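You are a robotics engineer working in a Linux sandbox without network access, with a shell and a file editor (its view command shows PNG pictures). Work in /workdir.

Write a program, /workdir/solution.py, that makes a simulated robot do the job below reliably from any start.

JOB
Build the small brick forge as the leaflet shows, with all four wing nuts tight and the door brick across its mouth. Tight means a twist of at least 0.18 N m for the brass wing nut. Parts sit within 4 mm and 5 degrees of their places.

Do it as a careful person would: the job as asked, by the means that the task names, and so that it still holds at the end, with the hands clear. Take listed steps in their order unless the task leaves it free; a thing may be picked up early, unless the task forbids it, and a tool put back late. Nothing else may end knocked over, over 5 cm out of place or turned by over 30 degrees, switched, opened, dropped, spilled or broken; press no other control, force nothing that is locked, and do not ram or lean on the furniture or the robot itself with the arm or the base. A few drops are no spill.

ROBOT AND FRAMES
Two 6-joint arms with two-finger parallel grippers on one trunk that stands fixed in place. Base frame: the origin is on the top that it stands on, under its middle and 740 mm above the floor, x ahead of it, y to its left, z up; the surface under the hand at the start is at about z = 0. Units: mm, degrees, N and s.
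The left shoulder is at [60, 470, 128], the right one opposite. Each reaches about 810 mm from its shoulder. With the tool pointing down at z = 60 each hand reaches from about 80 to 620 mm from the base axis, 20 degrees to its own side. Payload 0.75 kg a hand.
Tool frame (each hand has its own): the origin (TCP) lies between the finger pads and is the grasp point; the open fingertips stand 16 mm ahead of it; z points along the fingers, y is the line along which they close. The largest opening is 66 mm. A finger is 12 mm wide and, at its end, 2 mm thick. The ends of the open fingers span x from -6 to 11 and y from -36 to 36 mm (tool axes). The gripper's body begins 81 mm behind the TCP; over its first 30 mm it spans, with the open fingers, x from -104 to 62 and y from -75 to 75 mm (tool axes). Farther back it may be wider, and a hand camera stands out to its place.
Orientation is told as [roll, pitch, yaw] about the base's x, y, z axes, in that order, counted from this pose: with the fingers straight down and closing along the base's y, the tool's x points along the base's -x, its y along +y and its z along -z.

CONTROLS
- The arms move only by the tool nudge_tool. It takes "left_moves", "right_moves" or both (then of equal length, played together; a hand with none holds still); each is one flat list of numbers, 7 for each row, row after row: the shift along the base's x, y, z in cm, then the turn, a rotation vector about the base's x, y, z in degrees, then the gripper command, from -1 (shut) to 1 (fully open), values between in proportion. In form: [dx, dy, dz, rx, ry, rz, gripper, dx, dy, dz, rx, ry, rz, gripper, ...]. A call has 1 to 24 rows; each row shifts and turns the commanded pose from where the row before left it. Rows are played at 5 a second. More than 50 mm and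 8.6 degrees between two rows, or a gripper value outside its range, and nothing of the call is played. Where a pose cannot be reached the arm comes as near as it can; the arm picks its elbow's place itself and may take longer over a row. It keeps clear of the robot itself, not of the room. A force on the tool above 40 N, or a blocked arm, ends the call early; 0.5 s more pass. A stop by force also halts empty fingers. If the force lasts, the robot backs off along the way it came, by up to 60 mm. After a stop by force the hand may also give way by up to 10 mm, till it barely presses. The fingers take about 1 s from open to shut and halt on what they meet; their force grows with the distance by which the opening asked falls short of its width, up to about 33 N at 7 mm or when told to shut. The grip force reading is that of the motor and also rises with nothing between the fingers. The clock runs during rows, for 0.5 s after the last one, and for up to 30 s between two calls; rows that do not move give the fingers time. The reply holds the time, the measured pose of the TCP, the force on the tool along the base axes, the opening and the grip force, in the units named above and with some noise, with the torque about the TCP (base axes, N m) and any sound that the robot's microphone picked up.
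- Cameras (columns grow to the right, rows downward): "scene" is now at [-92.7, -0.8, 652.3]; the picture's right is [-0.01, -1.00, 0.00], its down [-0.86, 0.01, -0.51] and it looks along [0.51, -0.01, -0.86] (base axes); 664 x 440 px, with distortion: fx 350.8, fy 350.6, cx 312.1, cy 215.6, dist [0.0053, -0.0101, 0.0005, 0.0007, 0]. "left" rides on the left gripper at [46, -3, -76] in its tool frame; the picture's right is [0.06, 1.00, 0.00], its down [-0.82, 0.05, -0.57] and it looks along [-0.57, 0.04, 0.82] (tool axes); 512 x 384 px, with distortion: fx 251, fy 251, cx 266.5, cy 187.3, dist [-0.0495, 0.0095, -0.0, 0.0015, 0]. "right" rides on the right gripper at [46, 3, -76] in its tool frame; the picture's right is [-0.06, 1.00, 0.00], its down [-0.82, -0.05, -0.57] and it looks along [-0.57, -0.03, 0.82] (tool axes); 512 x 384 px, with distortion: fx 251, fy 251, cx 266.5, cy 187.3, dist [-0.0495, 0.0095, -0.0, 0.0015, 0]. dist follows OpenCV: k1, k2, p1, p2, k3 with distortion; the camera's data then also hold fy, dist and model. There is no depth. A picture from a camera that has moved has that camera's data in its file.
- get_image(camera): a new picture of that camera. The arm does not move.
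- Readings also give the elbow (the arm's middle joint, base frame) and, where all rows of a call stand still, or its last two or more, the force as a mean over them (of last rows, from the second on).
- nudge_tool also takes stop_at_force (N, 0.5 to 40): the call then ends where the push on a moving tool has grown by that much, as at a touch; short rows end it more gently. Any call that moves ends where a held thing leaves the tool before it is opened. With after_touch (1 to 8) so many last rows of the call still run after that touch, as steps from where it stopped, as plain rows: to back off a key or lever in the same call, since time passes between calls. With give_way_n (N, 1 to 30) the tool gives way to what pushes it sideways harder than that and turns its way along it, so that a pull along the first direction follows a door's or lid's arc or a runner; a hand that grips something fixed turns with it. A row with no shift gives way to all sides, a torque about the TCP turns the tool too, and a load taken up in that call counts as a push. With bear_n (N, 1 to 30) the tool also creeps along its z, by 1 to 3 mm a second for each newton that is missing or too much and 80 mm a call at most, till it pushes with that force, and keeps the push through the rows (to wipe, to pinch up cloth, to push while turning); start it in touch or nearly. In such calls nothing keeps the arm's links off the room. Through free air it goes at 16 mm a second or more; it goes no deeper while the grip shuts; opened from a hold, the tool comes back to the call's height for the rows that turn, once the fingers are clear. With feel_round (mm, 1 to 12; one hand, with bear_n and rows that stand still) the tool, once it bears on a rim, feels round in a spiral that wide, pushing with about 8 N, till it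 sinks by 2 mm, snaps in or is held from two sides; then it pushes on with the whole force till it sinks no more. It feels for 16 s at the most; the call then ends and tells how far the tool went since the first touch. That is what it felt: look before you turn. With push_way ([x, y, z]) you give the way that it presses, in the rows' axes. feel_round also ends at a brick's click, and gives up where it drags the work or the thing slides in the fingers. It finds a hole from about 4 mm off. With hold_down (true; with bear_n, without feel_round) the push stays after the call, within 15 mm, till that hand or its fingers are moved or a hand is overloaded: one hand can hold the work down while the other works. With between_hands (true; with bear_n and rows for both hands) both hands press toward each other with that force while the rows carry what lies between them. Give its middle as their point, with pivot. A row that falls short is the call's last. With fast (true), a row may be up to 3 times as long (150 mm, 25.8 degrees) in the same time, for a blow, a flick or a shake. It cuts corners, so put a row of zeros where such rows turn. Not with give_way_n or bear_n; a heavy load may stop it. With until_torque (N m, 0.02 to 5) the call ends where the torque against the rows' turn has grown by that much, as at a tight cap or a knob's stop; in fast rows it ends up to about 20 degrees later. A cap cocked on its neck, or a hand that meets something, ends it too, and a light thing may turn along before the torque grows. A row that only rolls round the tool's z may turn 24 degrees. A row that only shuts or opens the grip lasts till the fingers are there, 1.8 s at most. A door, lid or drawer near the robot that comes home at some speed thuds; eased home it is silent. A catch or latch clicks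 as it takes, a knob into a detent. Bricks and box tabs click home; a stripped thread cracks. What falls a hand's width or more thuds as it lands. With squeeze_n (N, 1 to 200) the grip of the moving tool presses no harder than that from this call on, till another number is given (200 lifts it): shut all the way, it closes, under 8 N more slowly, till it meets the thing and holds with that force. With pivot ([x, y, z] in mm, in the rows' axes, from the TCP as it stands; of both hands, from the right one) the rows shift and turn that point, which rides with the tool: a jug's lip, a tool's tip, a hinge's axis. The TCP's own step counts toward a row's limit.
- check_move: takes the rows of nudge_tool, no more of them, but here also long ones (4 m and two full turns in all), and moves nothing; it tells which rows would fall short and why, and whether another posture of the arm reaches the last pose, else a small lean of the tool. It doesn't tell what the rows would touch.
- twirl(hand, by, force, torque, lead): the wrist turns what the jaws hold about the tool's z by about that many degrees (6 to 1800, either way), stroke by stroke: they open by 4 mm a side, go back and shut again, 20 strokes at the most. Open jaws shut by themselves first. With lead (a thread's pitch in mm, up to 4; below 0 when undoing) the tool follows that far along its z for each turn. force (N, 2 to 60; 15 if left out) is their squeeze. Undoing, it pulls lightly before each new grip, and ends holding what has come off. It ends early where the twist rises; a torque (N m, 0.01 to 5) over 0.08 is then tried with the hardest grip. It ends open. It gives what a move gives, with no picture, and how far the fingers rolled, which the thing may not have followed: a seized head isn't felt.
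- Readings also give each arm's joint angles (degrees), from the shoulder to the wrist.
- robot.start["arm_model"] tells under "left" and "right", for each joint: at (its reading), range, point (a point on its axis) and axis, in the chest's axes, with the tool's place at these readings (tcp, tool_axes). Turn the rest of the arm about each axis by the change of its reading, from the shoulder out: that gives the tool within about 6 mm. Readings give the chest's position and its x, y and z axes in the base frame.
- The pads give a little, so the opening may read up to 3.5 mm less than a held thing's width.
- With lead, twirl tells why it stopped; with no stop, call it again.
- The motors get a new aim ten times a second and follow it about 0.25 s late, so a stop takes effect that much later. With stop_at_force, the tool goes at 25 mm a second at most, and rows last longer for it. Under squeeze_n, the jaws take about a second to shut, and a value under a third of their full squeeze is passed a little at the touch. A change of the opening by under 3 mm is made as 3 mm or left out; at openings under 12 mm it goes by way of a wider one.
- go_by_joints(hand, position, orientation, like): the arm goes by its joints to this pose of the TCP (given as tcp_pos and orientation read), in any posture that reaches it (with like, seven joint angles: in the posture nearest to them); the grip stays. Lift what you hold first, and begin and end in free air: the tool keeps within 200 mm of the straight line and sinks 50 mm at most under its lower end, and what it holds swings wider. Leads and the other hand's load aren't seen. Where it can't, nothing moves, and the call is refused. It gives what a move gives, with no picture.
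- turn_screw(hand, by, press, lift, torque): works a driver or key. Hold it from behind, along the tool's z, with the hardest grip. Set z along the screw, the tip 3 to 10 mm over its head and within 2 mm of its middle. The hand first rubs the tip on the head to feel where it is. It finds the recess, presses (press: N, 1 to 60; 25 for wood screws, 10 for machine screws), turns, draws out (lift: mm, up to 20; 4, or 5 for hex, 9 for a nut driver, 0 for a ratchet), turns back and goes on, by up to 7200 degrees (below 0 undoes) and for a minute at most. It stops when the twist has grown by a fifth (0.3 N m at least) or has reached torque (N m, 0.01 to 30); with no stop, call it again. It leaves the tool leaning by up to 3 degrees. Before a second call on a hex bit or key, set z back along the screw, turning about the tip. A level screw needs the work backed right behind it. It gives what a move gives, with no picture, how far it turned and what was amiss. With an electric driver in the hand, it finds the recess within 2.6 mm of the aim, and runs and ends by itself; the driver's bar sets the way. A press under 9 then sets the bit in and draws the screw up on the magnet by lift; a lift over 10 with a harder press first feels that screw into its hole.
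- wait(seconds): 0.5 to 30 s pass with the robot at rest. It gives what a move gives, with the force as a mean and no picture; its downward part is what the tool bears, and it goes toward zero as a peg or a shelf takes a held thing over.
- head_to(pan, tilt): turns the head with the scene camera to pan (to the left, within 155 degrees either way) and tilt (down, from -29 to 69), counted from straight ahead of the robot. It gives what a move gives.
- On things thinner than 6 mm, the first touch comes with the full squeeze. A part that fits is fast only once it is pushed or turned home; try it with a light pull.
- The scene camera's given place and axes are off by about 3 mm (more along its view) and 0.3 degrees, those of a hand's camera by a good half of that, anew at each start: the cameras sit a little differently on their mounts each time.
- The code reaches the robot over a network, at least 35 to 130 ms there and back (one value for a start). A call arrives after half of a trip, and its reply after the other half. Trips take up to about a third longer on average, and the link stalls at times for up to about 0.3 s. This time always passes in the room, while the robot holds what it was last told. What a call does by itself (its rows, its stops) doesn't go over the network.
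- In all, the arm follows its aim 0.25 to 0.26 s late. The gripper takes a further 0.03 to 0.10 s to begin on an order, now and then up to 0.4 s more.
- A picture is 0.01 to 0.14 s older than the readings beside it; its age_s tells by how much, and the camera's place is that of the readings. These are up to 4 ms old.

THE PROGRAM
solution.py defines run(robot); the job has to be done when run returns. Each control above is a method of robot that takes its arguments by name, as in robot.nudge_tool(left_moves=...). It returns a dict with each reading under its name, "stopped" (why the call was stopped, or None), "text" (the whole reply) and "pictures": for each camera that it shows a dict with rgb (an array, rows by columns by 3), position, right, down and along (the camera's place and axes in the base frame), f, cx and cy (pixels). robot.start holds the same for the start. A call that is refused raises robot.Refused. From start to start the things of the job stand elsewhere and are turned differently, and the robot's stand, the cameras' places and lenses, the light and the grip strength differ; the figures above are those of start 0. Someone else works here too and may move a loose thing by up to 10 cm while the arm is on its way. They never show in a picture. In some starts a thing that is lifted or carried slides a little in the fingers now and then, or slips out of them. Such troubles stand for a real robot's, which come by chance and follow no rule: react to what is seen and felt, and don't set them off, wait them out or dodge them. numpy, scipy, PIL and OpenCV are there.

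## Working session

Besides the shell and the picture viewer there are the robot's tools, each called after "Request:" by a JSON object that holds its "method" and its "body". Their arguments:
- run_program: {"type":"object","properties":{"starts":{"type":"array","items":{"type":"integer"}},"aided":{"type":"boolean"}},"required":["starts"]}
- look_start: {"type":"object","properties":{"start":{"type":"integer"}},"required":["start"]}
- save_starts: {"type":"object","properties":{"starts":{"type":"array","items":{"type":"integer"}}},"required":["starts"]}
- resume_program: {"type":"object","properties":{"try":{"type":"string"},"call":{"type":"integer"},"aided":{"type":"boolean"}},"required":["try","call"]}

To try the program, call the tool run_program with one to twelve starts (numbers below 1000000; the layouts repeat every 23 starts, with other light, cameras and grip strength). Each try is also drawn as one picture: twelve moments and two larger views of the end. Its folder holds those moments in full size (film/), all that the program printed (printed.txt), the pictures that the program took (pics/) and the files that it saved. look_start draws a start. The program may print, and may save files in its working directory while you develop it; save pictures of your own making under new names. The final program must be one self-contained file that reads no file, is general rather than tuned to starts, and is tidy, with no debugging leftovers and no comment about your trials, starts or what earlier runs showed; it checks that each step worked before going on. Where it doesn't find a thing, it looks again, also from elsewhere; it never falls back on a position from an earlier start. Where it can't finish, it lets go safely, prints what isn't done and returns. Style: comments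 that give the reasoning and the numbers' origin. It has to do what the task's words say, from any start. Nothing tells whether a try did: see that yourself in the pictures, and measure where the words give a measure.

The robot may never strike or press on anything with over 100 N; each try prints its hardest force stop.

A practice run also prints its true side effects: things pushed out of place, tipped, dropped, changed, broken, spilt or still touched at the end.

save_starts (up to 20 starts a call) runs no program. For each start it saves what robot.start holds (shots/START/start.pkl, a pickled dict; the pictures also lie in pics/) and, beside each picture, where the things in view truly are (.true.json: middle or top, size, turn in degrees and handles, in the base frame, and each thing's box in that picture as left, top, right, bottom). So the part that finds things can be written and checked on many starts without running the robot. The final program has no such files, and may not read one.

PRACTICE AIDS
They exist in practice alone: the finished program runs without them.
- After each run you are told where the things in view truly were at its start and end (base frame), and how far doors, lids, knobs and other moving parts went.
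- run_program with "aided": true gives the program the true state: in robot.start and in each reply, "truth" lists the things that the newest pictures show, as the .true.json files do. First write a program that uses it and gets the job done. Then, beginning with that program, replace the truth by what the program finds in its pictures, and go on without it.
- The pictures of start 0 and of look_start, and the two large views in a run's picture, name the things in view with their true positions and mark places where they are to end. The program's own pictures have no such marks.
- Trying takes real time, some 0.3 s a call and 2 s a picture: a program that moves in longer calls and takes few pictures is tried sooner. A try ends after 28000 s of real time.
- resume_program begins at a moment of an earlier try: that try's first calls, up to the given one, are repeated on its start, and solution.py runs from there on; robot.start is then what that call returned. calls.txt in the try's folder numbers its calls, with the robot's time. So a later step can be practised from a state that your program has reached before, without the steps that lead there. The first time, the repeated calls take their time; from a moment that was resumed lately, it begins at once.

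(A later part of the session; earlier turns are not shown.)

```bash
cd /workdir; cat src/40_arm.py
```

```text
# ---------------------------------------------------------------------------
# An arm: its chain, its errors, its bulk, and moving it in spite of the joints' friction.
# Joint angles are in degrees and turn the same way for both arms.
# ---------------------------------------------------------------------------

# Link sizes as arm_model gives them.
UPPER_ARM, FOREARM, HAND = np.array([59.55, 0, 300.0]), 300.0, 199.7
# The joints' ranges less some room for corrections. The elbow is straight at 11.2 degrees; the
# wrist stays bent one way, so that each pose has one posture and no path meets a singularity.
LOW = np.array([-150, -95, 19, -165, 18, -168.0])
HIGH = np.array([150, 67, 168, 165, 122, 168.0])
# On the way the elbow stays bent by this much: the rows' errors of a few mm must not stretch the arm.
BENT = 36.0
# A joint stops within about this of where its friction should stop it.
SCATTER = np.array([0.06, 0.18, 0.12, 0.06, 0.07, 0.07])
OPEN = 66.0
TIPS = 16 * Z  # the point between the fingertips, in the tool's frame
UNTURNED = np.diag([-1.0, 1, -1])  # the tool's axes at orientation [0, 0, 0]
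# The two edges of a finger that outline it for the hand's camera, from its pad, in the tool's axes.
FINGER_EDGES = (((-0.06, -0.75, 16.27), (-28.12, 6.71, -65.53)), ((7.1, 2.65, 20.24), (17.44, 24.49, -31.09)))


def chain(q):
    """The tool's pose from the shoulder, and each joint's axis and a point on it."""
    a = np.asarray(q) * DEG
    turret = rot(Z * a[0])
    elbow = turret @ rot(Y * a[1]) @ UPPER_ARM
    forearm = turret @ rot(Y * (a[1] + a[2] - math.pi / 2))
    wrist = elbow + FOREARM * forearm[:, 0]
    fork = forearm @ rot(X * a[3]) @ rot(Y * a[4])
    tool = pose(wrist + HAND * fork[:, 0], fork @ rot(X * a[5]) @ rot(Y * math.pi / 2))
    axes = np.array([Z, turret[:, 1], turret[:, 1], forearm[:, 0], fork[:, 1], fork[:, 0]])
    return tool, axes, np.array([0 * Z, 0 * Z, elbow, wrist, wrist, wrist])


def aim_for(q, ways=0):
    """The aims that just move the joints on from q in these ways (1, -1, or 0 to rest). Weight pulls
    a joint off its aim, and friction holds it within a band; at the shoulder both grow with the reach."""
    out = norm(chain(q)[2][3, :2]) / 500
    return q + [0, -1.1 * out, -0.45, 0, 0, 0] + ways * np.array([0.17, 0.35 + 0.45 * out, 0.42, 0.15, 0.24, 0.2])


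def solve_chain(T):
    """The angles that bring the tool to a pose given from the shoulder; a straight arm if it is too far."""
    wrist = T[:3, 3] - HAND * T[:3, 2]
    upper, crook = norm(UPPER_ARM), math.atan2(UPPER_ARM[0], UPPER_ARM[2])
    bend = math.acos(min(1, max(-1, (wrist @ wrist - upper ** 2 - FOREARM ** 2) / (2 * upper * FOREARM))))
    swing = math.atan2(wrist[1], wrist[0])
    lean = (math.atan2(math.hypot(wrist[0], wrist[1]), wrist[2]) - crook
            - math.atan2(FOREARM * math.sin(bend), upper + FOREARM * math.cos(bend)))
    M = (rot(Z * swing) @ rot(Y * (lean + bend + crook - math.pi / 2))).T @ T[:3, :3] @ rot(-Y * math.pi / 2)
    return np.array([swing, lean, bend + crook, math.atan2(M[1, 0], -M[2, 0]),
                     math.acos(min(1, max(-1, M[0, 0]))), math.atan2(M[0, 1], M[0, 2])]) / DEG


@functools.lru_cache(None)
def gripper(width):
    """The rail, racks, camera, bracket, motor and fingers in the tool's frame, measured on pictures of a hand."""
    bracket = [[(x, -y, front), (x, y, front), (x, y, back), (x, -y, back)]
               for x, y, front, back in ((-32, 76, -81, -112), (-110, 29, -100, -150))]
    solids = [box((-32, 32), (-76, 76), (-112, -81), 9), box((-18, 18), (-32, 32), (-81, -72), 9),
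              box((32, 63), (-20, 20), (-110, -76), 9), Solid(*bracket, 10), box((-36, 36), (-46, 46), (-190, -112), 15)]
    for s in (1, -1):
        def ring(x, y, z):
            return [(a * x, s * (width / 2 + b), z) for a, b in ((-1, y[0]), (1, y[0]), (1, y[1]), (-1, y[1]))]
        solids += [Solid(ring(6, (0, 2.5), 16), ring(30, (3, 26), -52)), Solid(ring(30, (3, 26), -52), ring(30, (3, 36), -81), 9)]
    return Shape(solids)


def finger_outlines(width):
    """Convex clouds, in the tool's frame, that cover what the hand's camera sees of the fingers."""
    blade = [(6.7, -0.7, 16.8), (-4.5, -0.7, 16), (6.7, 2.5, 16.8), (12.5, 4, -31), (13.5, 27, -33), (-30, 5, -54), (-30, 40, -60)]
    knuckle = [(x, y, z) for x, z in ((17, -40), (28, -48), (28, -60), (18, -62)) for y in (4, 19)]
    root = [(x, y, z) for x, z in ((19, -58), (-30, -54), (-30, -72), (19, -70)) for y in (4.5, 28)]
    return [(np.array(cloud) + Y * width / 2) * [1, s, 1] for cloud in (blade, knuckle, root) for s in (1, -1)]


def find_mount(picture, mount, width, random):
    """Where a hand's camera truly sits, from the outline of its own fingers, and how much of that outline fits."""
    sides = [(np.array(edge) + Y * width / 2) * [1, s, 1] for edge in FINGER_EDGES for s in (1, -1)]
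    edges = types.SimpleNamespace(points=np.vstack([a + np.linspace(0.05, 0.85, 20)[:, None] * (b - a) for a, b in sides]),
                                  tangents=np.repeat([unit(b - a) for a, b in sides], 20, axis=0))
    for mm, blur in ((2.2, 6), (0.8, 3), (0.4, 1.5)):
        mounts = twisted_many(mount, random.normal(size=(2000, 6)) * [mm, mm, mm, 0, 0, 0])
        pixels, normals, _ = picture.outline(edges, np.linalg.inv(mounts), slice(None))
        mount = mounts[picture.edge_support(pixels, normals, blur).mean(1).argmax()]
    for reach in (3, 2, 1.5):
        pixels, normals, Q = picture.outline(edges, inv(mount), slice(None))
        offsets, strengths = picture.find_edges(pixels, normals, reach)
        weights = np.clip((strengths - 0.15) / 0.4, 0, 1) / (1 + (offsets / (0.25 * reach)) ** 2) ** 2
        A = -np.einsum("ni,nij->nj", normals, picture.slopes(Q)) @ mount[:3, :3].T
        mount = pose(np.linalg.solve(A.T @ (A * weights[:, None]) + np.eye(3), A.T @ (weights * offsets))) @ mount
    return mount, np.sort((weights > 0.2).reshape(4, -1).mean(1))[1]


class Trouble(Exception):
    """A step did not come off as planned."""


class Missing(Trouble):
    """A part is nowhere to be seen."""


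class Arm:
    ERRORS = 18  # joint offsets, the shoulder's twist, and a twist of the tool that fades as the arm moves on

    def __init__(self, robot, side):
        self.robot, self.side = robot, side
        self.shoulder = np.array([60.0, 470.0 if side == "left" else -470.0, 128.0])
        self.offsets, self.mounting, self.drift = np.zeros(6), np.zeros(6), np.zeros(6)
        self.at = None  # where these errors lie in the world's state
        self.read(robot.start)
        self.forget_aim()
        self.opening = OPEN
        self.load, self.grip = None, None

    def forget_aim(self):
        """Rows only shift the robot's commanded pose, which is never told. It is guessed, as joint angles."""
        self.aim, self.aim_spread = aim_for(self.q), np.diag((4 * SCATTER) ** 2)

    def read(self, reply):
        R = Rotation.from_euler("xyz", reply[self.side + "_orientation"], degrees=True).as_matrix()
        self.told = pose(reply[self.side + "_tcp_pos"], R @ UNTURNED)
        self.q = solve_chain(pose(-self.shoulder) @ self.told)
        self.width = reply[self.side + "_width"]
        self.reply = reply

    def root(self):
        return twisted(pose(self.shoulder), self.mounting)

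    def tool_at(self, q):
        """Where the tool truly is when the joints read q."""
        return twisted(self.root() @ chain(q + self.offsets)[0], self.drift)

    @property
    def T(self):
        return self.tool_at(self.q)

    def angles_for(self, T):
        return solve_chain(inv(self.root()) @ twisted(T, -self.drift)) - self.offsets

    def reach(self, T):
        """The readings at which the tool is truly at T, or None where it cannot get there."""
        q = self.angles_for(T)
        return q if (q > LOW).all() and (q < HIGH).all() and q[2] + self.offsets[2] > LOW[2] - 4 else None

    def joint_twists(self, q):
        """The tool's twist about the origin for one degree of each joint."""
        _, axes, points = chain(q + self.offsets)
        root = self.root()
        axes = axes @ root[:3, :3].T
        return np.vstack([np.cross(move(root, points), axes).T, axes.T]) * DEG

    def slopes(self, size):
        J = np.zeros((6, size))
        J[:, self.at] = np.hstack([self.joint_twists(self.q), lever(self.shoulder), lever(self.T[:3, 3])])
        return J

    def correct(self, step):
        self.offsets, self.mounting, self.drift = np.split(np.r_[self.offsets, self.mounting, self.drift] + step, 3)

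    def balls(self, q):
        """The middles of balls of 45 mm radius that cover the upper arm, forearm and wrist."""
        tool, _, points = chain(q)
        elbow, wrist = points[2], points[3]
        return self.shoulder + np.vstack([np.linspace(0.4 * elbow, elbow, 4), np.linspace(elbow, wrist, 8)[1:],
                                          wrist + 45 * tool[:3, 2]])

    def call(self, name, **arguments):
        reply = getattr(self.robot, name)(**arguments)
        self.read(reply)
        return reply

    def play(self, aims, pace=40.0, rests=1, **options):
        """Takes the joints' aim through a list of angles, at most pace mm a row. Returns why it stopped early."""
        rows, here = [], self.aim
        for aim in aims:
            far, angle = np.max([gap(chain(here + (aim - here) * s)[0], chain(here + (aim - here) * (s + 0.1))[0])
                                 for s in (0, 0.45, 0.9)], 0) * 10
            rolling = np.abs(aim - here)[:5].max() < 1e-6
            count = max(1, math.ceil(far / pace), math.ceil(angle / (min(20, pace / 2) if rolling else min(7.8, pace / 3))))
            poses = [chain(q)[0] for q in np.linspace(here, aim, count + 1)]
            rows += [twist_between(a, b) / [10, 10, 10, DEG, DEG, DEG] for a, b in zip(poses, poses[1:])]
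            here = aim
        # Each row is carried out with an error of about 0.5 mm, which stays in the commanded pose.
        wander = np.linalg.inv(lever(-self.tool_at(here)[:3, 3]) @ self.joint_twists(np.maximum(here, LOW - 3)))
        self.aim, self.aim_spread = here, self.aim_spread + len(rows) * wander @ spread(0.5, 0.06) @ wander.T
        rows += [np.zeros(6)] * rests
        for first in range(0, len(rows), 24):
            moves = [float(v) for row in rows[first:first + 24] for v in (*row, 2 * self.opening / OPEN - 1)]
            reply = self.call("nudge_tool", **{self.side + "_moves": moves}, **options)
            if reply["stopped"] or "out of reach" in reply["text"]:
                self.forget_aim()  # the robot goes on from about where the arm is
                return reply["stopped"] or "out of reach"
        return None

    def follow(self, path, pace=40.0, free=True):
        """Leads the joints along a list of angles, each with its aim ahead by its friction."""
        aims, ways = [], np.zeros(6)
        for last, q in zip([self.q, *path], path):
            before, ways = ways, np.clip((q - last) / 0.04, -1, 1)
            if pace < 20 and np.abs(aim_for(q, ways) - aim_for(q, before)).max() > 0.2:
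                aims.append(aim_for(last, ways))
            aims.append(aim_for(q, ways))
        stopped = self.play(aims, pace)
        if stopped:
            raise Trouble(f"the {self.side} arm was stopped: {stopped}")
        if free:
            self.learn_aim(self.q - last, ways, len(path) == 1)

    def learn_aim(self, step, ways, single):
        """A joint that has moved has its aim at the edge of its band; one that stuck has it inside."""
        moved = (np.abs(step) > 0.12) & (single | (step * ways > 0))
        inside = np.clip(self.aim, aim_for(self.q, -0.7), aim_for(self.q, 0.7))
        stuck = ~moved & (np.abs(ways) == 1) & single
        off = np.where(moved, aim_for(self.q, np.sign(step)), inside) - self.aim
        H, S = np.eye(6)[moved | stuck], self.aim_spread
        gain = S @ H.T @ np.linalg.inv(H @ (S + np.diag(0.5 * SCATTER ** 2)) @ H.T)
        self.aim, self.aim_spread = self.aim + gain @ H @ off, S - gain @ H @ S + np.diag(0.3 * SCATTER ** 2)

    def miss(self, goal, point=(0, 0, 0)):
        """The twist from the tool to a goal, told at a point of the tool's frame."""
        return twist_between(self.T @ pose(point), goal @ pose(point))

    def settle(self, goal, slack, point=(0, 0, 0), tries=8):
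        """Brings the tool to a pose. slack is the miss that is just allowed at the point, for each
        part of a twist (mm, degrees). Returns the miss as a multiple of the slack."""
        weights = 1 / (np.asarray(slack, float) * [1, 1, 1, DEG, DEG, DEG])
        for attempt in range(tries + 1):
            miss = weights * self.miss(goal, point)
            # Friction alone reads up to 9 N upward; more than 16 means that the hand rests on something.
            if np.abs(miss).max() < 1 or attempt == tries or self.reply[self.side + "_contact_force"][2] > 16:
                return np.abs(miss).max()
            J = weights[:, None] * lever(-move(self.T, point)) @ self.joint_twists(self.q)
            # Each joint that is moved adds its own scatter, so only those are moved that earn it.
            best, step = np.inf, None
            for chosen in itertools.islice(itertools.product((False, True), repeat=6), 1, None):
                chosen = np.array(chosen)
                part = np.linalg.lstsq(J[:, chosen], miss, rcond=None)[0]
                cost = ((miss - J[:, chosen] @ part) ** 2).sum() + ((J * SCATTER)[:, chosen] ** 2).sum() + (part ** 2).sum() / 50
                if cost < best:
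                    best, step = cost, np.zeros(6)
                    step[chosen] = part
            self.follow([self.q + step])

    def line(self, goal, step=12.0):
        """The angles along a straight line from the tool to a pose."""
        here = self.T
        twist = twist_between(here, goal)
        count = max(1, math.ceil(max(norm(twist[:3]), 200 * norm(twist[3:])) / step))
        return [self.angles_for(twisted(here, twist * (i + 1) / count)) for i in range(count)]

    def arc(self, centre, goal):
        """The angles along a way to a pose that swings round the upright line through a centre."""
        angle = twist_between(self.T, goal)[5] / DEG
        rest = twist_between(self.T, about(centre, -angle) @ goal)
        shares = np.linspace(0, 1, 2 + int(abs(angle) / 10))[1:]
        return [self.angles_for(about(centre, angle * s) @ twisted(self.T, rest * s)) for s in shares]

    def dipped(self, q, depth):
        """The angles after the tool has sunk by a depth with the shoulder's pitch alone. The other
        joints then stay held by their friction, so this short move adds no sideways scatter."""
        twist = lever(-self.tool_at(q)[:3, 3]) @ self.joint_twists(q)[:, 1]
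        return q - np.eye(6)[1] * depth / twist[2]

    def short_of(self, T, depth):
        """The pose from which a dip by this depth ends at T."""
        return self.tool_at(self.dipped(self.angles_for(T), -depth))

    def dip(self, depth, pace=9.0, free=False):
        self.follow([self.dipped(self.q, depth)], pace, free)

    def roll(self, angle, **options):
        """Turns the last joint alone to an angle. Returns why it stopped early."""
        return self.play([np.r_[self.aim[:5], angle]], **options)

    def set_aim(self, aim):
        """Goes to an aim that is told outright, which clears what the rows' errors have added up to."""
        T = pose(self.shoulder) @ chain(aim)[0]
        mirror = [-1, 1, 1, -1, 1, -1] if self.side == "left" else 1
        try:
            stopped = self.call("go_by_joints", hand=self.side, position=T[:3, 3].tolist(), like=np.insert(aim * mirror, 2, 0).tolist(),
                                orientation=Rotation.from_matrix(T[:3, :3] @ UNTURNED).as_euler("xyz", degrees=True).tolist())["stopped"]
            self.forget_aim()
            self.aim = self.aim if stopped else aim
        except self.robot.Refused:
            stopped = self.play([np.r_[aim[:5], self.aim[5]], aim])
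        if stopped:
            raise Trouble(f"the {self.side} arm was stopped: {stopped}")

    def bend_elbow(self):
        """From straight the elbow might bend either way, so the wrist is drawn in with the posture told."""
        if self.reply[self.side + "_joint angles"][3] < LOW[2] - 2:
            inward = unit(self.shoulder - move(self.told, -HAND * Z))
            self.set_aim(aim_for(solve_chain(pose(10 * inward + 5 * Z - self.shoulder) @ self.told)))

    @property
    def twist(self):
        """The torque (N m) with which the hand turns something clockwise."""
        return -self.told[:3, 2] @ self.reply[self.side + "_wrist_torque"]

    def is_empty(self):
        return self.width < self.opening + 3

    def set_opening(self, width):
        self.opening = min(OPEN, max(0.0, width))
        self.play([], rests=2)
```

```bash
cd /workdir; cat src/30_picture.py; sed -n 1,200p src/50_world.py
```

```text
# ---------------------------------------------------------------------------
# Pictures: the lens model, and finding the edges of known shapes.
# ---------------------------------------------------------------------------


class Picture:
    def __init__(self, data):
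        self.rgb = np.asarray(data["rgb"])
        self.height, self.width = self.rgb.shape[:2]
        self.f = np.array([data["f"], data.get("fy", data["f"])], float)
        self.centre = np.array([data["cx"], data["cy"]], float)
        self.dist = np.asarray(data.get("dist", np.zeros(5)), float)
        u, _, v = np.linalg.svd(np.array([data["right"], data["down"], data["along"]], float).T)
        self.told = pose(data["position"], u @ v)
        # Edges are sought in the root of the brightness and in two colour differences, which are
        # weighted up: a shaded brick is as dark as the table, but greyer.
        root = np.sqrt(self.rgb.astype(np.float32) + 6)
        mix = np.array([[1 / 3, 1 / 3, 1 / 3], [0.8, 0, -0.8], [-0.6, 1.2, -0.6]], np.float32)
        self.tones = cv2.GaussianBlur(root @ mix.T, (0, 0), 0.6)
        self.maps = {}
        self.colours = {}
        self.robot = np.zeros((self.height, self.width), np.uint8)  # 1 where the robot is in the way

    def project(self, Q):
        """The pixels of points given in the camera's frame."""
        k1, k2, p1, p2, k3 = self.dist
        depth = np.maximum(Q[..., 2], 1.0)
        x, y = np.clip(Q[..., 0] / depth, -2, 2), np.clip(Q[..., 1] / depth, -2, 2)
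        r2 = x * x + y * y
        gain = 1 + r2 * (k1 + r2 * (k2 + r2 * k3))
        u = x * gain + 2 * p1 * x * y + p2 * (r2 + 2 * x * x)
        v = y * gain + p1 * (r2 + 2 * y * y) + 2 * p2 * x * y
        return np.stack([u, v], -1) * self.f + self.centre

    def slopes(self, Q):
        """How the pixels of these points change with them: N x 2 x 3."""
        here = self.project(Q)
        return np.stack([(self.project(Q + 0.05 * e) - here) / 0.05 for e in np.eye(3)], -1)

    def rays(self, pixels):
        K = np.array([[self.f[0], 0, self.centre[0]], [0, self.f[1], self.centre[1]], [0, 0, 1]])
        flat_points = cv2.undistortPoints(np.asarray(pixels, float).reshape(-1, 1, 2), K, self.dist)[:, 0]
        return np.c_[flat_points, np.ones(len(flat_points))]

    def inside(self, pixels, border=3):
        return ((pixels >= border) & (pixels <= np.array([self.width, self.height]) - 1 - border)).all(-1)

    def sample(self, image, pixels):
        pixels = pixels.astype(np.float32)
        return cv2.remap(image, pixels[..., 0], pixels[..., 1], cv2.INTER_LINEAR, borderMode=cv2.BORDER_REPLICATE)

    def pick(self, image, pixels, *layer):
        """The values of the nearest pixels; 0 outside the picture."""
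        u = np.clip(pixels[..., 0] + 0.5, 0, self.width - 1).astype(int)
        v = np.clip(pixels[..., 1] + 0.5, 0, self.height - 1).astype(int)
        return image[(*layer, v, u)] * self.inside(pixels, 0)

    def clear(self, pixels):
        return self.inside(pixels) & (self.pick(self.robot, pixels) == 0)

    def paint(self, mask, Q, rim=0, value=1):
        """Marks the outline of a convex body, given by its corners in the camera's frame."""
        if Q[:, 2].max() > 20:
            hull = cv2.convexHull(np.round(self.project(Q)).astype(np.int32))
            cv2.fillConvexPoly(mask, hull, value)
            cv2.polylines(mask, [hull], True, value, 2 * rim + 1)

    def sort_colours(self, table_pixels):
        """Evidence (0 to 1) for each colour, judged against the table, which takes out the camera's cast."""
        logs = np.log(cv2.GaussianBlur(self.rgb.astype(np.float32), (0, 0), 0.8) + 8)
        red, green, blue = logs.transpose(2, 0, 1)
        tints = np.dstack([red - blue, green - (red + blue) / 2, green])
        table = np.stack([self.pick(tints[..., i], table_pixels) for i in range(3)], 1)
        if len(table) > 20:
            tints -= np.median(table[table[:, 0] >= np.percentile(table[:, 0], 75) - 0.15], 0)
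        else:
            tints -= [0.46, 0.07, 4.65]  # the table under ordinary light
        warm, yellow, light = tints.transpose(2, 0, 1)
        # Against the table, bricks and steel are 0.2 to 0.4 less warm, the red bricks 0.2 warmer
        # and 0.03 less yellow, brass 0.1 to 0.3 yellower; the table itself scatters by 0.04 and 0.01.
        grey = np.clip((-warm - 0.08) / 0.1, 0, 1)
        brass = np.clip((yellow - 0.045) / 0.05, 0, 1)
        reddish = np.clip((warm - 3 * yellow - 0.1) / 0.12, 0, 1) * (1 - brass) * (warm > 0)
        glint = np.clip((light - 0.4) / 0.2, 0, 1) * (cv2.dilate(brass, np.ones((7, 7))) > 0.9)
        self.colours = {"grey": grey, "red": reddish, "brass": np.maximum(brass, glint),
                        "dark": grey * np.clip((0.5 - light) / 0.4, 0, 1),
                        "wood": np.clip((yellow - 0.005) / 0.02, 0, 1) * (1 - brass) * np.clip((light + 0.3) / 0.3, 0, 1)}

    def find_edges(self, pixels, normals, reach):
        """For each point the offset along its normal to the likeliest edge, and that edge's strength."""
        steps = np.arange(-math.ceil(reach) - 1.5, math.ceil(reach) + 2, 0.5)
        line = pixels[:, None] + steps[None, :, None] * normals[:, None]
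        sideways = normals[:, None, ::-1] * [1, -1]
        profile = sum(self.sample(self.tones, line + s * sideways) for s in (-1, 0, 1)) / 3
        slope = norm(profile[:, 2:] - profile[:, :-2], axis=2)
        left, middle, right = slope[:, :-2], slope[:, 1:-1], slope[:, 2:]
        steps = steps[2:-2]
        peak = (middle >= left) & (middle > right)
        merit = peak * np.minimum(middle, 1.0) * np.exp(-0.5 * (steps / (0.7 * reach)) ** 2)
        rows, best = np.arange(len(pixels)), merit.argmax(1)
        a, b, c = left[rows, best], middle[rows, best], right[rows, best]
        fine = np.clip(0.25 * (c - a) / np.maximum(2 * b - a - c, 1e-6), -0.25, 0.25)
        return steps[best] + fine, b * peak[rows, best]

    def edge_maps(self, blur):
        """Eight maps, one for each direction, of how near a pixel is to an edge across that direction."""
        if "sharp" not in self.maps:
            gx, gy = (cv2.Sobel(self.tones, cv2.CV_32F, *d) / 8 for d in ((1, 0), (0, 1)))
            xx, yy, xy = (gx * gx).sum(2), (gy * gy).sum(2), (gx * gy).sum(2)
            strength = np.clip((np.sqrt(xx + yy) - 0.12) / 0.45, 0, 1)
            double = np.arctan2(2 * xy, xx - yy)
            self.maps["sharp"] = [strength * np.maximum(np.cos(double - k * math.pi / 4), 0) ** 2 for k in range(8)]
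        if blur not in self.maps:
            size = 2 * round(0.7 * blur) + 1
            disc = cv2.getStructuringElement(cv2.MORPH_ELLIPSE, (size, size))
            self.maps[blur] = np.array([cv2.GaussianBlur(cv2.dilate(m.astype(np.float32), disc), (0, 0), 0.6 * blur)
                                        for m in self.maps["sharp"]])
        return self.maps[blur]

    def edge_support(self, pixels, normals, blur):
        """Edge evidence (0 to 1) at pixels (... x N x 2) for edges with these normals."""
        way = np.round(np.arctan2(normals[..., 1], normals[..., 0]) / (math.pi / 8)).astype(int) % 8
        return self.pick(self.edge_maps(blur), pixels, way)

    def outline(self, shape, poses, rows):
        """Pixels and normals of a shape's edge points, for one pose in the camera's frame or many."""
        R = np.swapaxes(poses[..., :3, :3], -1, -2)
        Q, D = shape.points[rows] @ R + poses[..., None, :3, 3], shape.tangents[rows] @ R
        along = unit(D[..., :2] * Q[..., 2:] - Q[..., :2] * D[..., 2:])
        return self.project(Q), along[..., ::-1] * [1, -1], Q
# ---------------------------------------------------------------------------
# What is where. One Kalman filter holds the poses of all things together with the errors of the
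# cameras and arms, so every picture of a known thing also calibrates the arm that took it.
# ---------------------------------------------------------------------------

# The head's post, which leans back, and the feet of the two arms.
FIXTURES = Shape([cone(6, 0, (0, 20), (55, 55), 20), shifted(cone(5, 0, (10, 560), (30, 30)), turn(Y, -13), 20)]
                 + [s for y in (470, -470) for s in (cone(60, y, (0, 20), (112, 112), 20), cone(60, y, (20, 150), (80, 75), 20),
                                                     box((-160, 0), (y - 60, y + 60), (0, 90), 20))])
ARM_DRIFT, HEAD_DRIFT = spread(0.5, 0.1), spread(0.5, 0.05)
ON_TABLE = np.array([1, 1, 0.03, 0.03, 0.03, 1])  # a thing that lies on something is unsure only along it


def on_table(P):
    return (P[..., 0] > -60) & (P[..., 0] < 730) & (np.abs(P[..., 1]) < 690)


class Node:
    """A thing or a camera. Its pose is kept in the frame of what carries it: the table, the base or an arm."""

    def __init__(self, kind=None, local=None, parent=None):
        self.kind, self.local, self.parent = kind, local, parent
        self.shape = kind and kind.shape
        self.at = None
        self.unsure = False  # has to be searched for before its edges can be followed
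        self.doubts = 0  # pictures in a row that should have shown it and did not
        self.sketchy = False  # only its place is known, not how it lies
        self.built_in = False
        self.failures = 0  # tries to put it in its place that came to nothing
        self.merit = 0.0  # how well it fitted when it was found
        self.last_seen = None

    @property
    def T(self):
        return self.local if self.parent is None else self.parent.T @ self.local

    def slopes(self, size):
        """How the pose, as a twist about the origin, changes with the world's state."""
        J = np.zeros((6, size)) if self.parent is None else self.parent.slopes(size)
        J[:, self.at] = lever(self.T[:3, 3], np.eye(3) if self.parent is None else self.parent.T[:3, :3])
        return J

    def correct(self, step):
        if self.local is not None:
            self.local = twisted(self.local, step)


class World:
    def __init__(self, robot):
        self.robot = robot
        self.random = np.random.default_rng(0)
        self.arms = [Arm(robot, side) for side in ("left", "right")]
        self.head = Node(local=np.eye(4))
        self.eyes = {"scene": Node(local=np.eye(4), parent=self.head)}
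        self.eyes.update({arm.side: Node(parent=arm) for arm in self.arms})
        self.last_view = {}
        self.things = [Node(kind) for kind in KINDS for _ in range(kind.count)]
        self.base = self.things[0]
        self.rack = []  # where straps were seen on their rack, which stays behind
        self.nodes = [*self.arms, self.head, *self.eyes.values(), *self.things]
        self.size = 0
        for node in self.nodes:
            node.at = slice(self.size, self.size + getattr(node, "ERRORS", 6))
            self.size = node.at.stop
        self.P = np.zeros((self.size, self.size))
        self.reset(self.eyes["scene"], spread((3, 3, 4), 0.3))
        for arm in self.arms:
            joints = np.diag(np.square([1.5, 0.8, 0.8, 3.0, 1.5, 2.5]))
            self.reset(arm, block_diag(joints, spread(3, (0.35, 0.35, 0)), ARM_DRIFT))
            picture = Picture(robot.start["pictures"][arm.side])
            told = inv(arm.told) @ picture.told
            mount, fit = find_mount(picture, told, arm.width, self.random)
            self.eyes[arm.side].local = mount if fit > 0.5 else told
            self.reset(self.eyes[arm.side], spread(0.4 if fit > 0.5 else 2, 0.18))

    def reset(self, node, covariance):
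        self.P[node.at], self.P[:, node.at] = 0, 0
        self.P[node.at, node.at] = covariance

    def set(self, thing, T, covariance, parent=None):
        """Starts a thing afresh at a pose, which is unsure by a covariance in its parent's axes."""
        thing.parent, thing.local = parent, T if parent is None else inv(parent.T) @ T
        thing.unsure, thing.sketchy, thing.doubts = True, False, 0
        self.reset(thing, covariance)

    def set_down(self, thing, T, mm, degrees, parent=None):
        self.set(thing, T, spread(mm, degrees) * ON_TABLE ** 2, parent)

    def loosen(self, thing, covariance):
        """Allows for a thing having moved a little."""
        self.P[thing.at, thing.at] += covariance
        thing.unsure = True

    def lose(self, thing):
        if thing.local is not None:
            thing.last_seen = thing.T if thing.parent is None else None
        thing.local, thing.parent, thing.built_in = None, None, False

    def known(self, kind=None):
        return [t for t in self.things if t.local is not None and kind in (None, t.kind)]

    def correct(self, step):
        for node in self.nodes:
            node.correct(step[node.at])

    def take(self, camera):
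        """A new picture, with the robot masked out and the colours sorted."""
        picture = Picture(self.robot.get_image(camera=camera)["pictures"][camera])
        picture.eye = eye = self.eyes[camera]
        far, angle = gap(self.last_view.get(camera, np.eye(4)), picture.told)
        self.last_view[camera] = picture.told
        if camera == "scene":
            self.recall(picture)
        else:
            # What the arm's model leaves unexplained holds for about a hand's length of travel.
            arm, kept = eye.parent, math.exp(-(far + 3 * angle) / 200)
            arm.drift = arm.drift * kept
            at = slice(arm.at.stop - 6, arm.at.stop)
            self.P[at] *= kept
            self.P[:, at] *= kept
            self.P[at, at] += (1 - kept ** 2) * ARM_DRIFT
        into = inv(eye.T)
        for arm in self.arms:
            if arm is eye.parent:
                for cloud in finger_outlines(arm.width):
                    picture.paint(picture.robot, move(inv(eye.local), cloud), 4)
                if arm.load and arm.load.kind is NUT:  # its wing tips show in front of the fingers
                    picture.paint(picture.robot, move(into @ arm.load.T, NUT.shape.corners), 7, 0)
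                continue
            hull = 44 * unit(np.array(list(itertools.product((1, 0, -1), repeat=3))))
            bodies = [ball + hull for ball in arm.balls(arm.q)] + [move(arm.T, s.corners) for s in gripper(OPEN).solids]
            for corners in bodies:
                if move(into, corners)[:, 2].min() > 20:
                    picture.paint(picture.robot, move(into, corners), 3)
        grid = np.mgrid[4:picture.width:12, 4:picture.height:12].reshape(2, -1).T.astype(float)
        table = self.on_plane(picture, grid, 0)
        bare = on_table(table) & picture.clear(grid)
        picture.sort_colours(grid[bare & (picture.pick(self.covered(picture), grid) == 0)])
        return picture

    def recall(self, picture):
        """Puts the head where it was for one of its pictures."""
        self.head.local = picture.told
        self.reset(self.head, HEAD_DRIFT)

    def on_plane(self, picture, pixels, z):
        T = picture.eye.T
        rays = picture.rays(pixels) @ T[:3, :3].T
        return T[:3, 3] + rays * ((z - T[2, 3]) / np.minimum(rays[:, 2], -1e-3))[:, None]

    def covered(self, picture):
        """A mask of the pixels that known things account for."""
        mask, into = np.zeros_like(picture.robot), inv(picture.eye.T)
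        for shape, T in [(FIXTURES, np.eye(4))] + [(t.shape, t.T) for t in self.known()]:
            for solid in shape.solids:
                Q = move(into @ T, solid.corners)
                if Q[:, 2].min() > 5:
                    picture.paint(mask, Q, 1)
        return mask

    def showing(self, picture, placed):
        """For each (shape, pose), the edge points that the picture should show, thinned to about 3 px apart."""
        camera, found = picture.eye.T, []
        for shape, T in placed:
            rows = np.flatnonzero(shape.facing(move(inv(T), camera[:3, 3])))
            Q = move(inv(camera) @ T, shape.points[rows])
            pixels = picture.project(Q)
            good = picture.clear(pixels) & (Q[:, 2] > 20)
            _, firsts = np.unique(pixels[good] // 3 @ [1, 1000], return_index=True)
            found.append(rows[good][np.sort(firsts)])
        points = np.vstack([move(T, shape.points[rows]) for (shape, T), rows in zip(placed, found)])
        hidden = np.zeros(len(points), bool)
        sight = unit(points - camera[:3, 3])
        for shape, T in [(FIXTURES, np.eye(4))] + [(t.shape, t.T) for t in self.known()] + placed[:len(placed) == 1]:
            middle = move(T, shape.middle) - camera[:3, 3]
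            near = np.flatnonzero((middle @ middle - (sight @ middle) ** 2 < shape.radius ** 2) & ~hidden)
            eye, local = move(inv(T), camera[:3, 3]), move(inv(T), points[near])
            for solid in shape.solids if len(near) else ():
                hidden[near] |= solid.hides(eye, local, 0.7)
        return [rows[~h] for rows, h in zip(found, np.split(hidden, np.cumsum([len(rows) for rows in found])))]

    def support(self, picture, shape, T, rows):
        """The share of these edge points at which the picture has an edge, within a pixel or the 0.55 mm
        to which the shapes are known."""
        pixels, normals, Q = picture.outline(shape, inv(picture.eye.T) @ T, rows)
        near = np.clip(0.55 * picture.f[0] / Q[:, 2], 1.1, 2.5)
        offsets, strengths = picture.find_edges(pixels, normals, near.max() + 0.4)
        return float(((np.abs(offsets) < near) & (strengths > 0.2)).mean())

    def score(self, picture, kind, poses, rows, blur):
        """How well a kind of thing fits the picture at each of many poses: by its edges, and a little by its colour."""
        poses = inv(picture.eye.T) @ poses
        pixels, normals, _ = picture.outline(kind.shape, poses, rows)
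        eyes = -np.einsum("nji,nj->ni", poses[:, :3, :3], poses[:, :3, 3])
        shown = kind.shape.facing(eyes, rows) & picture.clear(pixels)
        edges = (picture.edge_support(pixels, normals, blur) * shown).sum(1) / (shown.sum(1) + 0.1 * len(rows))
        return edges + 0.4 * self.tint(picture, kind, poses)

    def tint(self, picture, kind, poses, alone=False):
        """The share of a thing's core that has its colour, for poses in the camera's frame.
```

```bash
cd /workdir; sed -n 200,414p src/50_world.py
```

```text
        """The share of a thing's core that has its colour, for poses in the camera's frame.
        For a thing that lies alone, that colour counts against it where it runs on past the ends."""
        def share(colour, points):
            pixels = picture.project(move_many(poses, points))
            clear = picture.clear(pixels)
            return (picture.pick(picture.colours[colour], pixels) * clear).sum(-1) / (clear.sum(-1) + 0.5)
        best = np.max([share(*mark) for mark in [(kind.colour, kind.core), *kind.marks]], 0)
        return best - (0.8 * share(kind.colour, kind.beyond) if alone else 0)

    def search(self, picture, placed, centre, covariance, pixels, count):
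        """The twist about a centre, drawn from a covariance, that best lays some (kind, pose, rows) on the
        picture. Rounds of guesses close in on it while the edges are sharpened from a blur of so many pixels."""
        root = np.linalg.cholesky(covariance + 1e-12 * np.eye(6))
        total = sum(len(rows) for _, _, rows in placed)
        placed = [(kind, T, rows[::math.ceil(total / (70 + 20 * len(placed)))]) for kind, T, rows in placed]
        guesses = np.vstack([np.zeros(6), self.random.normal(size=(count, 6))])
        for blur in [b for b in (10, 6, 6, 3, 3) if b <= max(3, 0.7 * pixels)] + [1.5, 1.5]:
            moves = twisted_many(pose(centre), guesses @ root.T) @ pose(-centre)
            scores = sum(len(rows) * self.score(picture, kind, moves @ T, rows, blur) for kind, T, rows in placed)
            scores = scores / sum(len(rows) for _, _, rows in placed) - 0.003 * (guesses ** 2).sum(1)
            best = guesses[np.argsort(-scores)[:max(8, count // 60)]]
            jitter = self.random.multivariate_normal(np.zeros(6), 0.4 * np.cov(best.T) + 1e-4 * np.eye(6), max(60, count // 4))
            guesses = np.vstack([best, best[self.random.integers(0, len(best), len(jitter))] + jitter])
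        return root @ best[0]

    def fit(self, picture, things):
        """Corrects the state from the edges of these things. Returns the support of each that was in view."""
        eye = picture.eye
        rows = dict(zip(things, self.showing(picture, [(t.shape, t.T) for t in things]))) if things else {}
        things = sorted((t for t in things if len(rows[t]) >= 12), key=lambda t: -len(rows[t]))
        if not things:
            return {}
        total = np.zeros(self.size)
        # How unsure the best seen thing is against the camera tells whether a search has to come first.
        lead = things[0]
        centre = move(lead.T, lead.shape.points[rows[lead]].mean(0))
        J = lever(-centre) @ (lead.slopes(self.size) - eye.slopes(self.size))
        S = J @ self.P @ J.T + spread(0.01, 0.001)
        unsure = math.sqrt(np.trace(S[:3, :3]) + np.trace(S[3:, 3:]) * lead.shape.radius ** 2 / 3)
        pixels = unsure * picture.f[0] / norm(centre - eye.T[:3, 3])
        if pixels > 2.5:
            placed = [(t.kind, t.T, rows[t]) for t in things[:8]]
            total = self.P @ J.T @ np.linalg.solve(S, self.search(picture, placed, centre, S, pixels, 2500 if pixels > 8 else 600))
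            self.correct(total)
        supports = {}
        for reach in (4, 3, 2, None, 2, 1.5):
            if reach in (4, None):
                rows = dict(zip(things, self.showing(picture, [(t.shape, t.T) for t in things])))
                things = [t for t in things if len(rows[t]) >= 12]
            if reach is None:  # things that do not fit are not where they were thought to be
                supports = {t: self.support(picture, t.shape, t.T, rows[t]) for t in things}
                things = [t for t in things if supports[t] > 0.45]
            if not things:
                self.correct(-total)
                return supports
            if reach:
                H, g = self.weigh_edges(picture, things, rows, reach)
                gain = np.eye(self.size) + self.P @ H
                step = np.linalg.solve(gain, self.P @ g - total)
                self.correct(step)
                total = total + step
        self.P = np.linalg.solve(gain, self.P)
        self.P = (self.P + self.P.T) / 2
        for thing in things:
            thing.unsure = False
        return supports

    def weigh_edges(self, picture, things, rows, reach):
        """The normal equations that the edges found within reach pixels give for the state."""
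        camera, of_eye = picture.eye.T, picture.eye.slopes(self.size)
        H, g = np.zeros((self.size, self.size)), np.zeros(self.size)
        for thing in things:
            pixels, normals, Q = picture.outline(thing.shape, inv(camera) @ thing.T, rows[thing])
            offsets, strengths = picture.find_edges(pixels, normals, reach)
            weights = np.clip((strengths - 0.15) / 0.5, 0, 1) / (1 + (offsets / (0.25 * reach)) ** 2) ** 2 / 0.5 ** 2
            points = move(camera, Q)
            centre = points.mean(0)
            pull = np.einsum("ni,nij->nj", normals, picture.slopes(Q)) @ camera[:3, :3].T
            A = np.c_[pull, np.cross(points - centre, pull)]
            own = A.T @ (A * weights[:, None])
            # Shading shifts all edges of a thing alike, by about 0.25 px, however many there are.
            shift = 0.25 * Q[:, 2].mean() / picture.f[0]
            damp = np.linalg.inv(np.eye(6) + own @ spread(shift, shift / thing.shape.radius / DEG))
            J = lever(-centre) @ (thing.slopes(self.size) - of_eye)
            H += J.T @ damp @ own @ J
            g += J.T @ damp @ A.T @ (weights * offsets)
        return H, g

    def look(self, camera):
        """Takes a picture and learns from all known things in it. The picture keeps their supports."""
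        picture = self.take(camera)
        here = picture.eye.T[:3, 3]
        # The edges of a thing under 14 px in radius blur into one another; paper and wood are not measured exactly.
        things = [t for t in self.known() if t.kind not in (LEAFLET, HOLDER) and not t.sketchy
                  and t.shape.radius * picture.f[0] / norm(t.T[:3, 3] - here) > 14]
        unsure = [t for t in things if t.unsure]
        picture.supports = self.fit(picture, [t for t in things if not t.unsure])
        for thing in sorted(unsure, key=lambda t: -t.shape.radius):
            picture.supports.update(self.fit(picture, [thing]))
        for thing, support in picture.supports.items():
            if support > 0.45:
                thing.doubts = 0
            elif support < 0.3 and self.in_view(picture, thing) > 0.5:
                thing.doubts += 1
        return picture

    def in_view(self, picture, thing):
        """The share of a thing that is neither hidden nor outside the picture."""
        camera, points = picture.eye.T, move(thing.T, thing.kind.core)
        seen = picture.clear(picture.project(move(inv(camera), points)))
        for other in self.known():
            for solid in other.shape.solids if other is not thing else ():
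                seen &= ~solid.hides(move(inv(other.T), camera[:3, 3]), move(inv(other.T), points), 1)
        return seen.mean()

    def forge(self):
        """The base and all that has been built onto it."""
        return [thing for thing in self.known() if thing is self.base or thing.built_in]

    def follow_forge(self, picture, circles):
        """A forge that fits a picture poorly may have been pushed. It is sought as a whole, within each
        of some (mm, degrees) in turn, and is moved only where that fits clearly better."""
        things = [thing for thing in self.forge() if thing.kind is not NUT]

        def fitting(supports):
            return np.mean([supports[thing] for thing in things if thing in supports] or [0])
        before = fitting(picture.supports)
        for mm, degrees in circles if before < 0.6 else ():
            covariance, states = self.P.copy(), [dict(vars(node)) for node in self.nodes]
            self.set_down(self.base, self.base.T, mm, degrees)
            supports = self.fit(picture, things)
            if fitting(supports) > max(0.62, before + 0.2):
                picture.supports.update(supports)
                return
            self.P = covariance
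            for node, state in zip(self.nodes, states):
                vars(node).update(state)

    def candidates(self, picture, kind, rest, colour, core, free, near, radius):
        """Places where a thing of this kind may lie in this way, going by one of its colours, each with its merit."""
        v, u = np.nonzero((picture.colours[colour] > 0.6) & free)
        if len(u) < 3:
            return []
        middle = move(rest, core.mean(0))
        spots = self.on_plane(picture, np.c_[u, v][self.random.integers(0, len(u), min(30000, 30 * len(u)))], middle[2])
        spots = spots[(norm(spots[:, :2] - near[:2], axis=1) < radius) & on_table(spots)][:10000]
        twists = np.c_[spots - middle, np.zeros((len(spots), 2)), self.random.uniform(-math.pi, math.pi, len(spots))]
        if not len(spots):
            return []
        if kind is LEAFLET:  # it faces the robot
            twists[:, 5] /= 12
        twists[:, :2] += self.random.normal(size=(len(spots), 2)) * (0.3 * kind.shape.radius if kind is NUT else 1)
        poses = twisted_many(pose(middle), twists) @ pose(-middle) @ rest
        into = inv(picture.eye.T)
        poses = poses[np.argsort(-self.tint(picture, kind, into @ poses, True))[:2500]]
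        rows = np.sort(self.random.permutation(len(kind.shape.points))[:450 if kind is BURNER else 110])  # few of a round body's show
        size = kind.shape.radius * picture.f[0] / np.median(norm(spots - picture.eye.T[:3, 3], axis=1))
        poses = poses[np.argsort(-self.score(picture, kind, poses, rows, 6 if size > 60 else 3))]
        found = []
        while len(poses) and len(found) < 2 * kind.count + 3:
            T, centre = poses[0], move(poses[0], kind.shape.middle)
            apart = np.abs(move(poses[0], kind.shape.corners[:6]) - move_many(poses, kind.shape.corners[:6])).max((1, 2))
            poses = poses[(apart > 0.5 * kind.shape.radius) & ((kind is BASE) | (kind is NUT) | (norm(poses[:, :3, 3] - T[:3, 3], axis=1) > 20))]
            wide = spread(2 + 0.06 * kind.shape.radius, 12 if kind is NUT else 5) * np.array([1, 1, 0, 0, 0, 1])
            facing = np.flatnonzero(kind.shape.facing(move(inv(T), picture.eye.T[:3, 3])))
            twist = self.search(picture, [(kind, T, facing)], centre, wide, 0.12 * size, 240)
            T = twisted(pose(centre), twist) @ pose(-centre) @ T
            found.append((self.merit(picture, kind, T, free), kind, T))
        return found

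    def merit(self, picture, kind, T, free):
        """About 0.9 for a thing that is there and in full view, and under 0.5 for a chance fit."""
        rows = self.showing(picture, [(kind.shape, T)])[0]
        seen = inv(picture.eye.T) @ T
        bare = picture.pick(free, picture.project(move(seen, kind.core))).mean()
        if len(rows) < 12 or bare < 0.45 or not on_table(T[:3, 3]):
            return 0.0
        pixels, normals, _ = picture.outline(kind.shape, seen, rows)
        edges = (self.support(picture, kind.shape, T, rows) + (picture.edge_support(pixels, normals, 1.5) > 0.25).mean()) / 2
        return edges + 0.4 * (self.tint(picture, kind, seen, True) - 1) + 0.3 * (bare - 1)

    def detect(self, picture, kinds, near=(300, 0), radius=800, usual=True, least=0.6):
        """Looks for the missing things of these kinds within a radius of a place, and returns those found."""
        free = (self.covered(picture) | picture.robot) == 0
        options = [option for kind in kinds if len(self.known(kind)) < kind.count
                   for rest in kind.rests[:1 if usual else None] for mark in [(kind.colour, kind.core), *kind.marks]
                   for option in self.candidates(picture, kind, rest, *mark, free, np.array(near), radius)]
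        found = []
        for merit, kind, T in sorted(options, key=lambda option: -option[0]):
            missing = [t for t in self.things if t.kind is kind and t.local is None]
            taken = any(t.shape.distance(move(inv(t.T) @ T, kind.core)).min() < -0.5 for t in self.known())
            if merit > least and missing and not taken:
                missing[0].merit = merit
                self.set_down(missing[0], T, 3, 4)
                found.append(missing[0])
                if kind is STRAP and T[2, 3] > 10:
                    self.rack = self.rack[-1:] + [T]
        for thing in found:
            if thing.kind not in (LEAFLET, HOLDER):
                self.fit(picture, [thing])
        return found

    def spot_nuts(self, picture):
        """From afar a wing nut is just a speck of brass; how it lies is left to a closer look."""
        brass = (picture.colours["brass"] > 0.7) & ((self.covered(picture) | picture.robot) == 0)
        _, labels = cv2.connectedComponents(cv2.dilate(brass.astype(np.uint8), np.ones((3, 3))))
        specks = [np.argwhere((labels == i) & brass)[:, ::-1] for i in range(1, labels.max() + 1)]
        for pixels in sorted(specks, key=lambda s: -len(s)):
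            spot = self.on_plane(picture, pixels.mean(0, keepdims=True), 6)[0]
            area = len(pixels) * (norm(spot - picture.eye.T[:3, 3]) / picture.f[0]) ** 2  # 150 to 400 mm2 for a whole nut
            missing = [t for t in self.things if t.kind is NUT and t.local is None]
            if (missing and 50 < area < 1200 and on_table(spot)
                    and all(norm(t.T[:2, 3] - spot[:2]) > 25 for t in self.known(NUT))):
                self.set_down(missing[0], flat(*spot[:2], 0, 0), 5, 5)
                missing[0].sketchy = True
```

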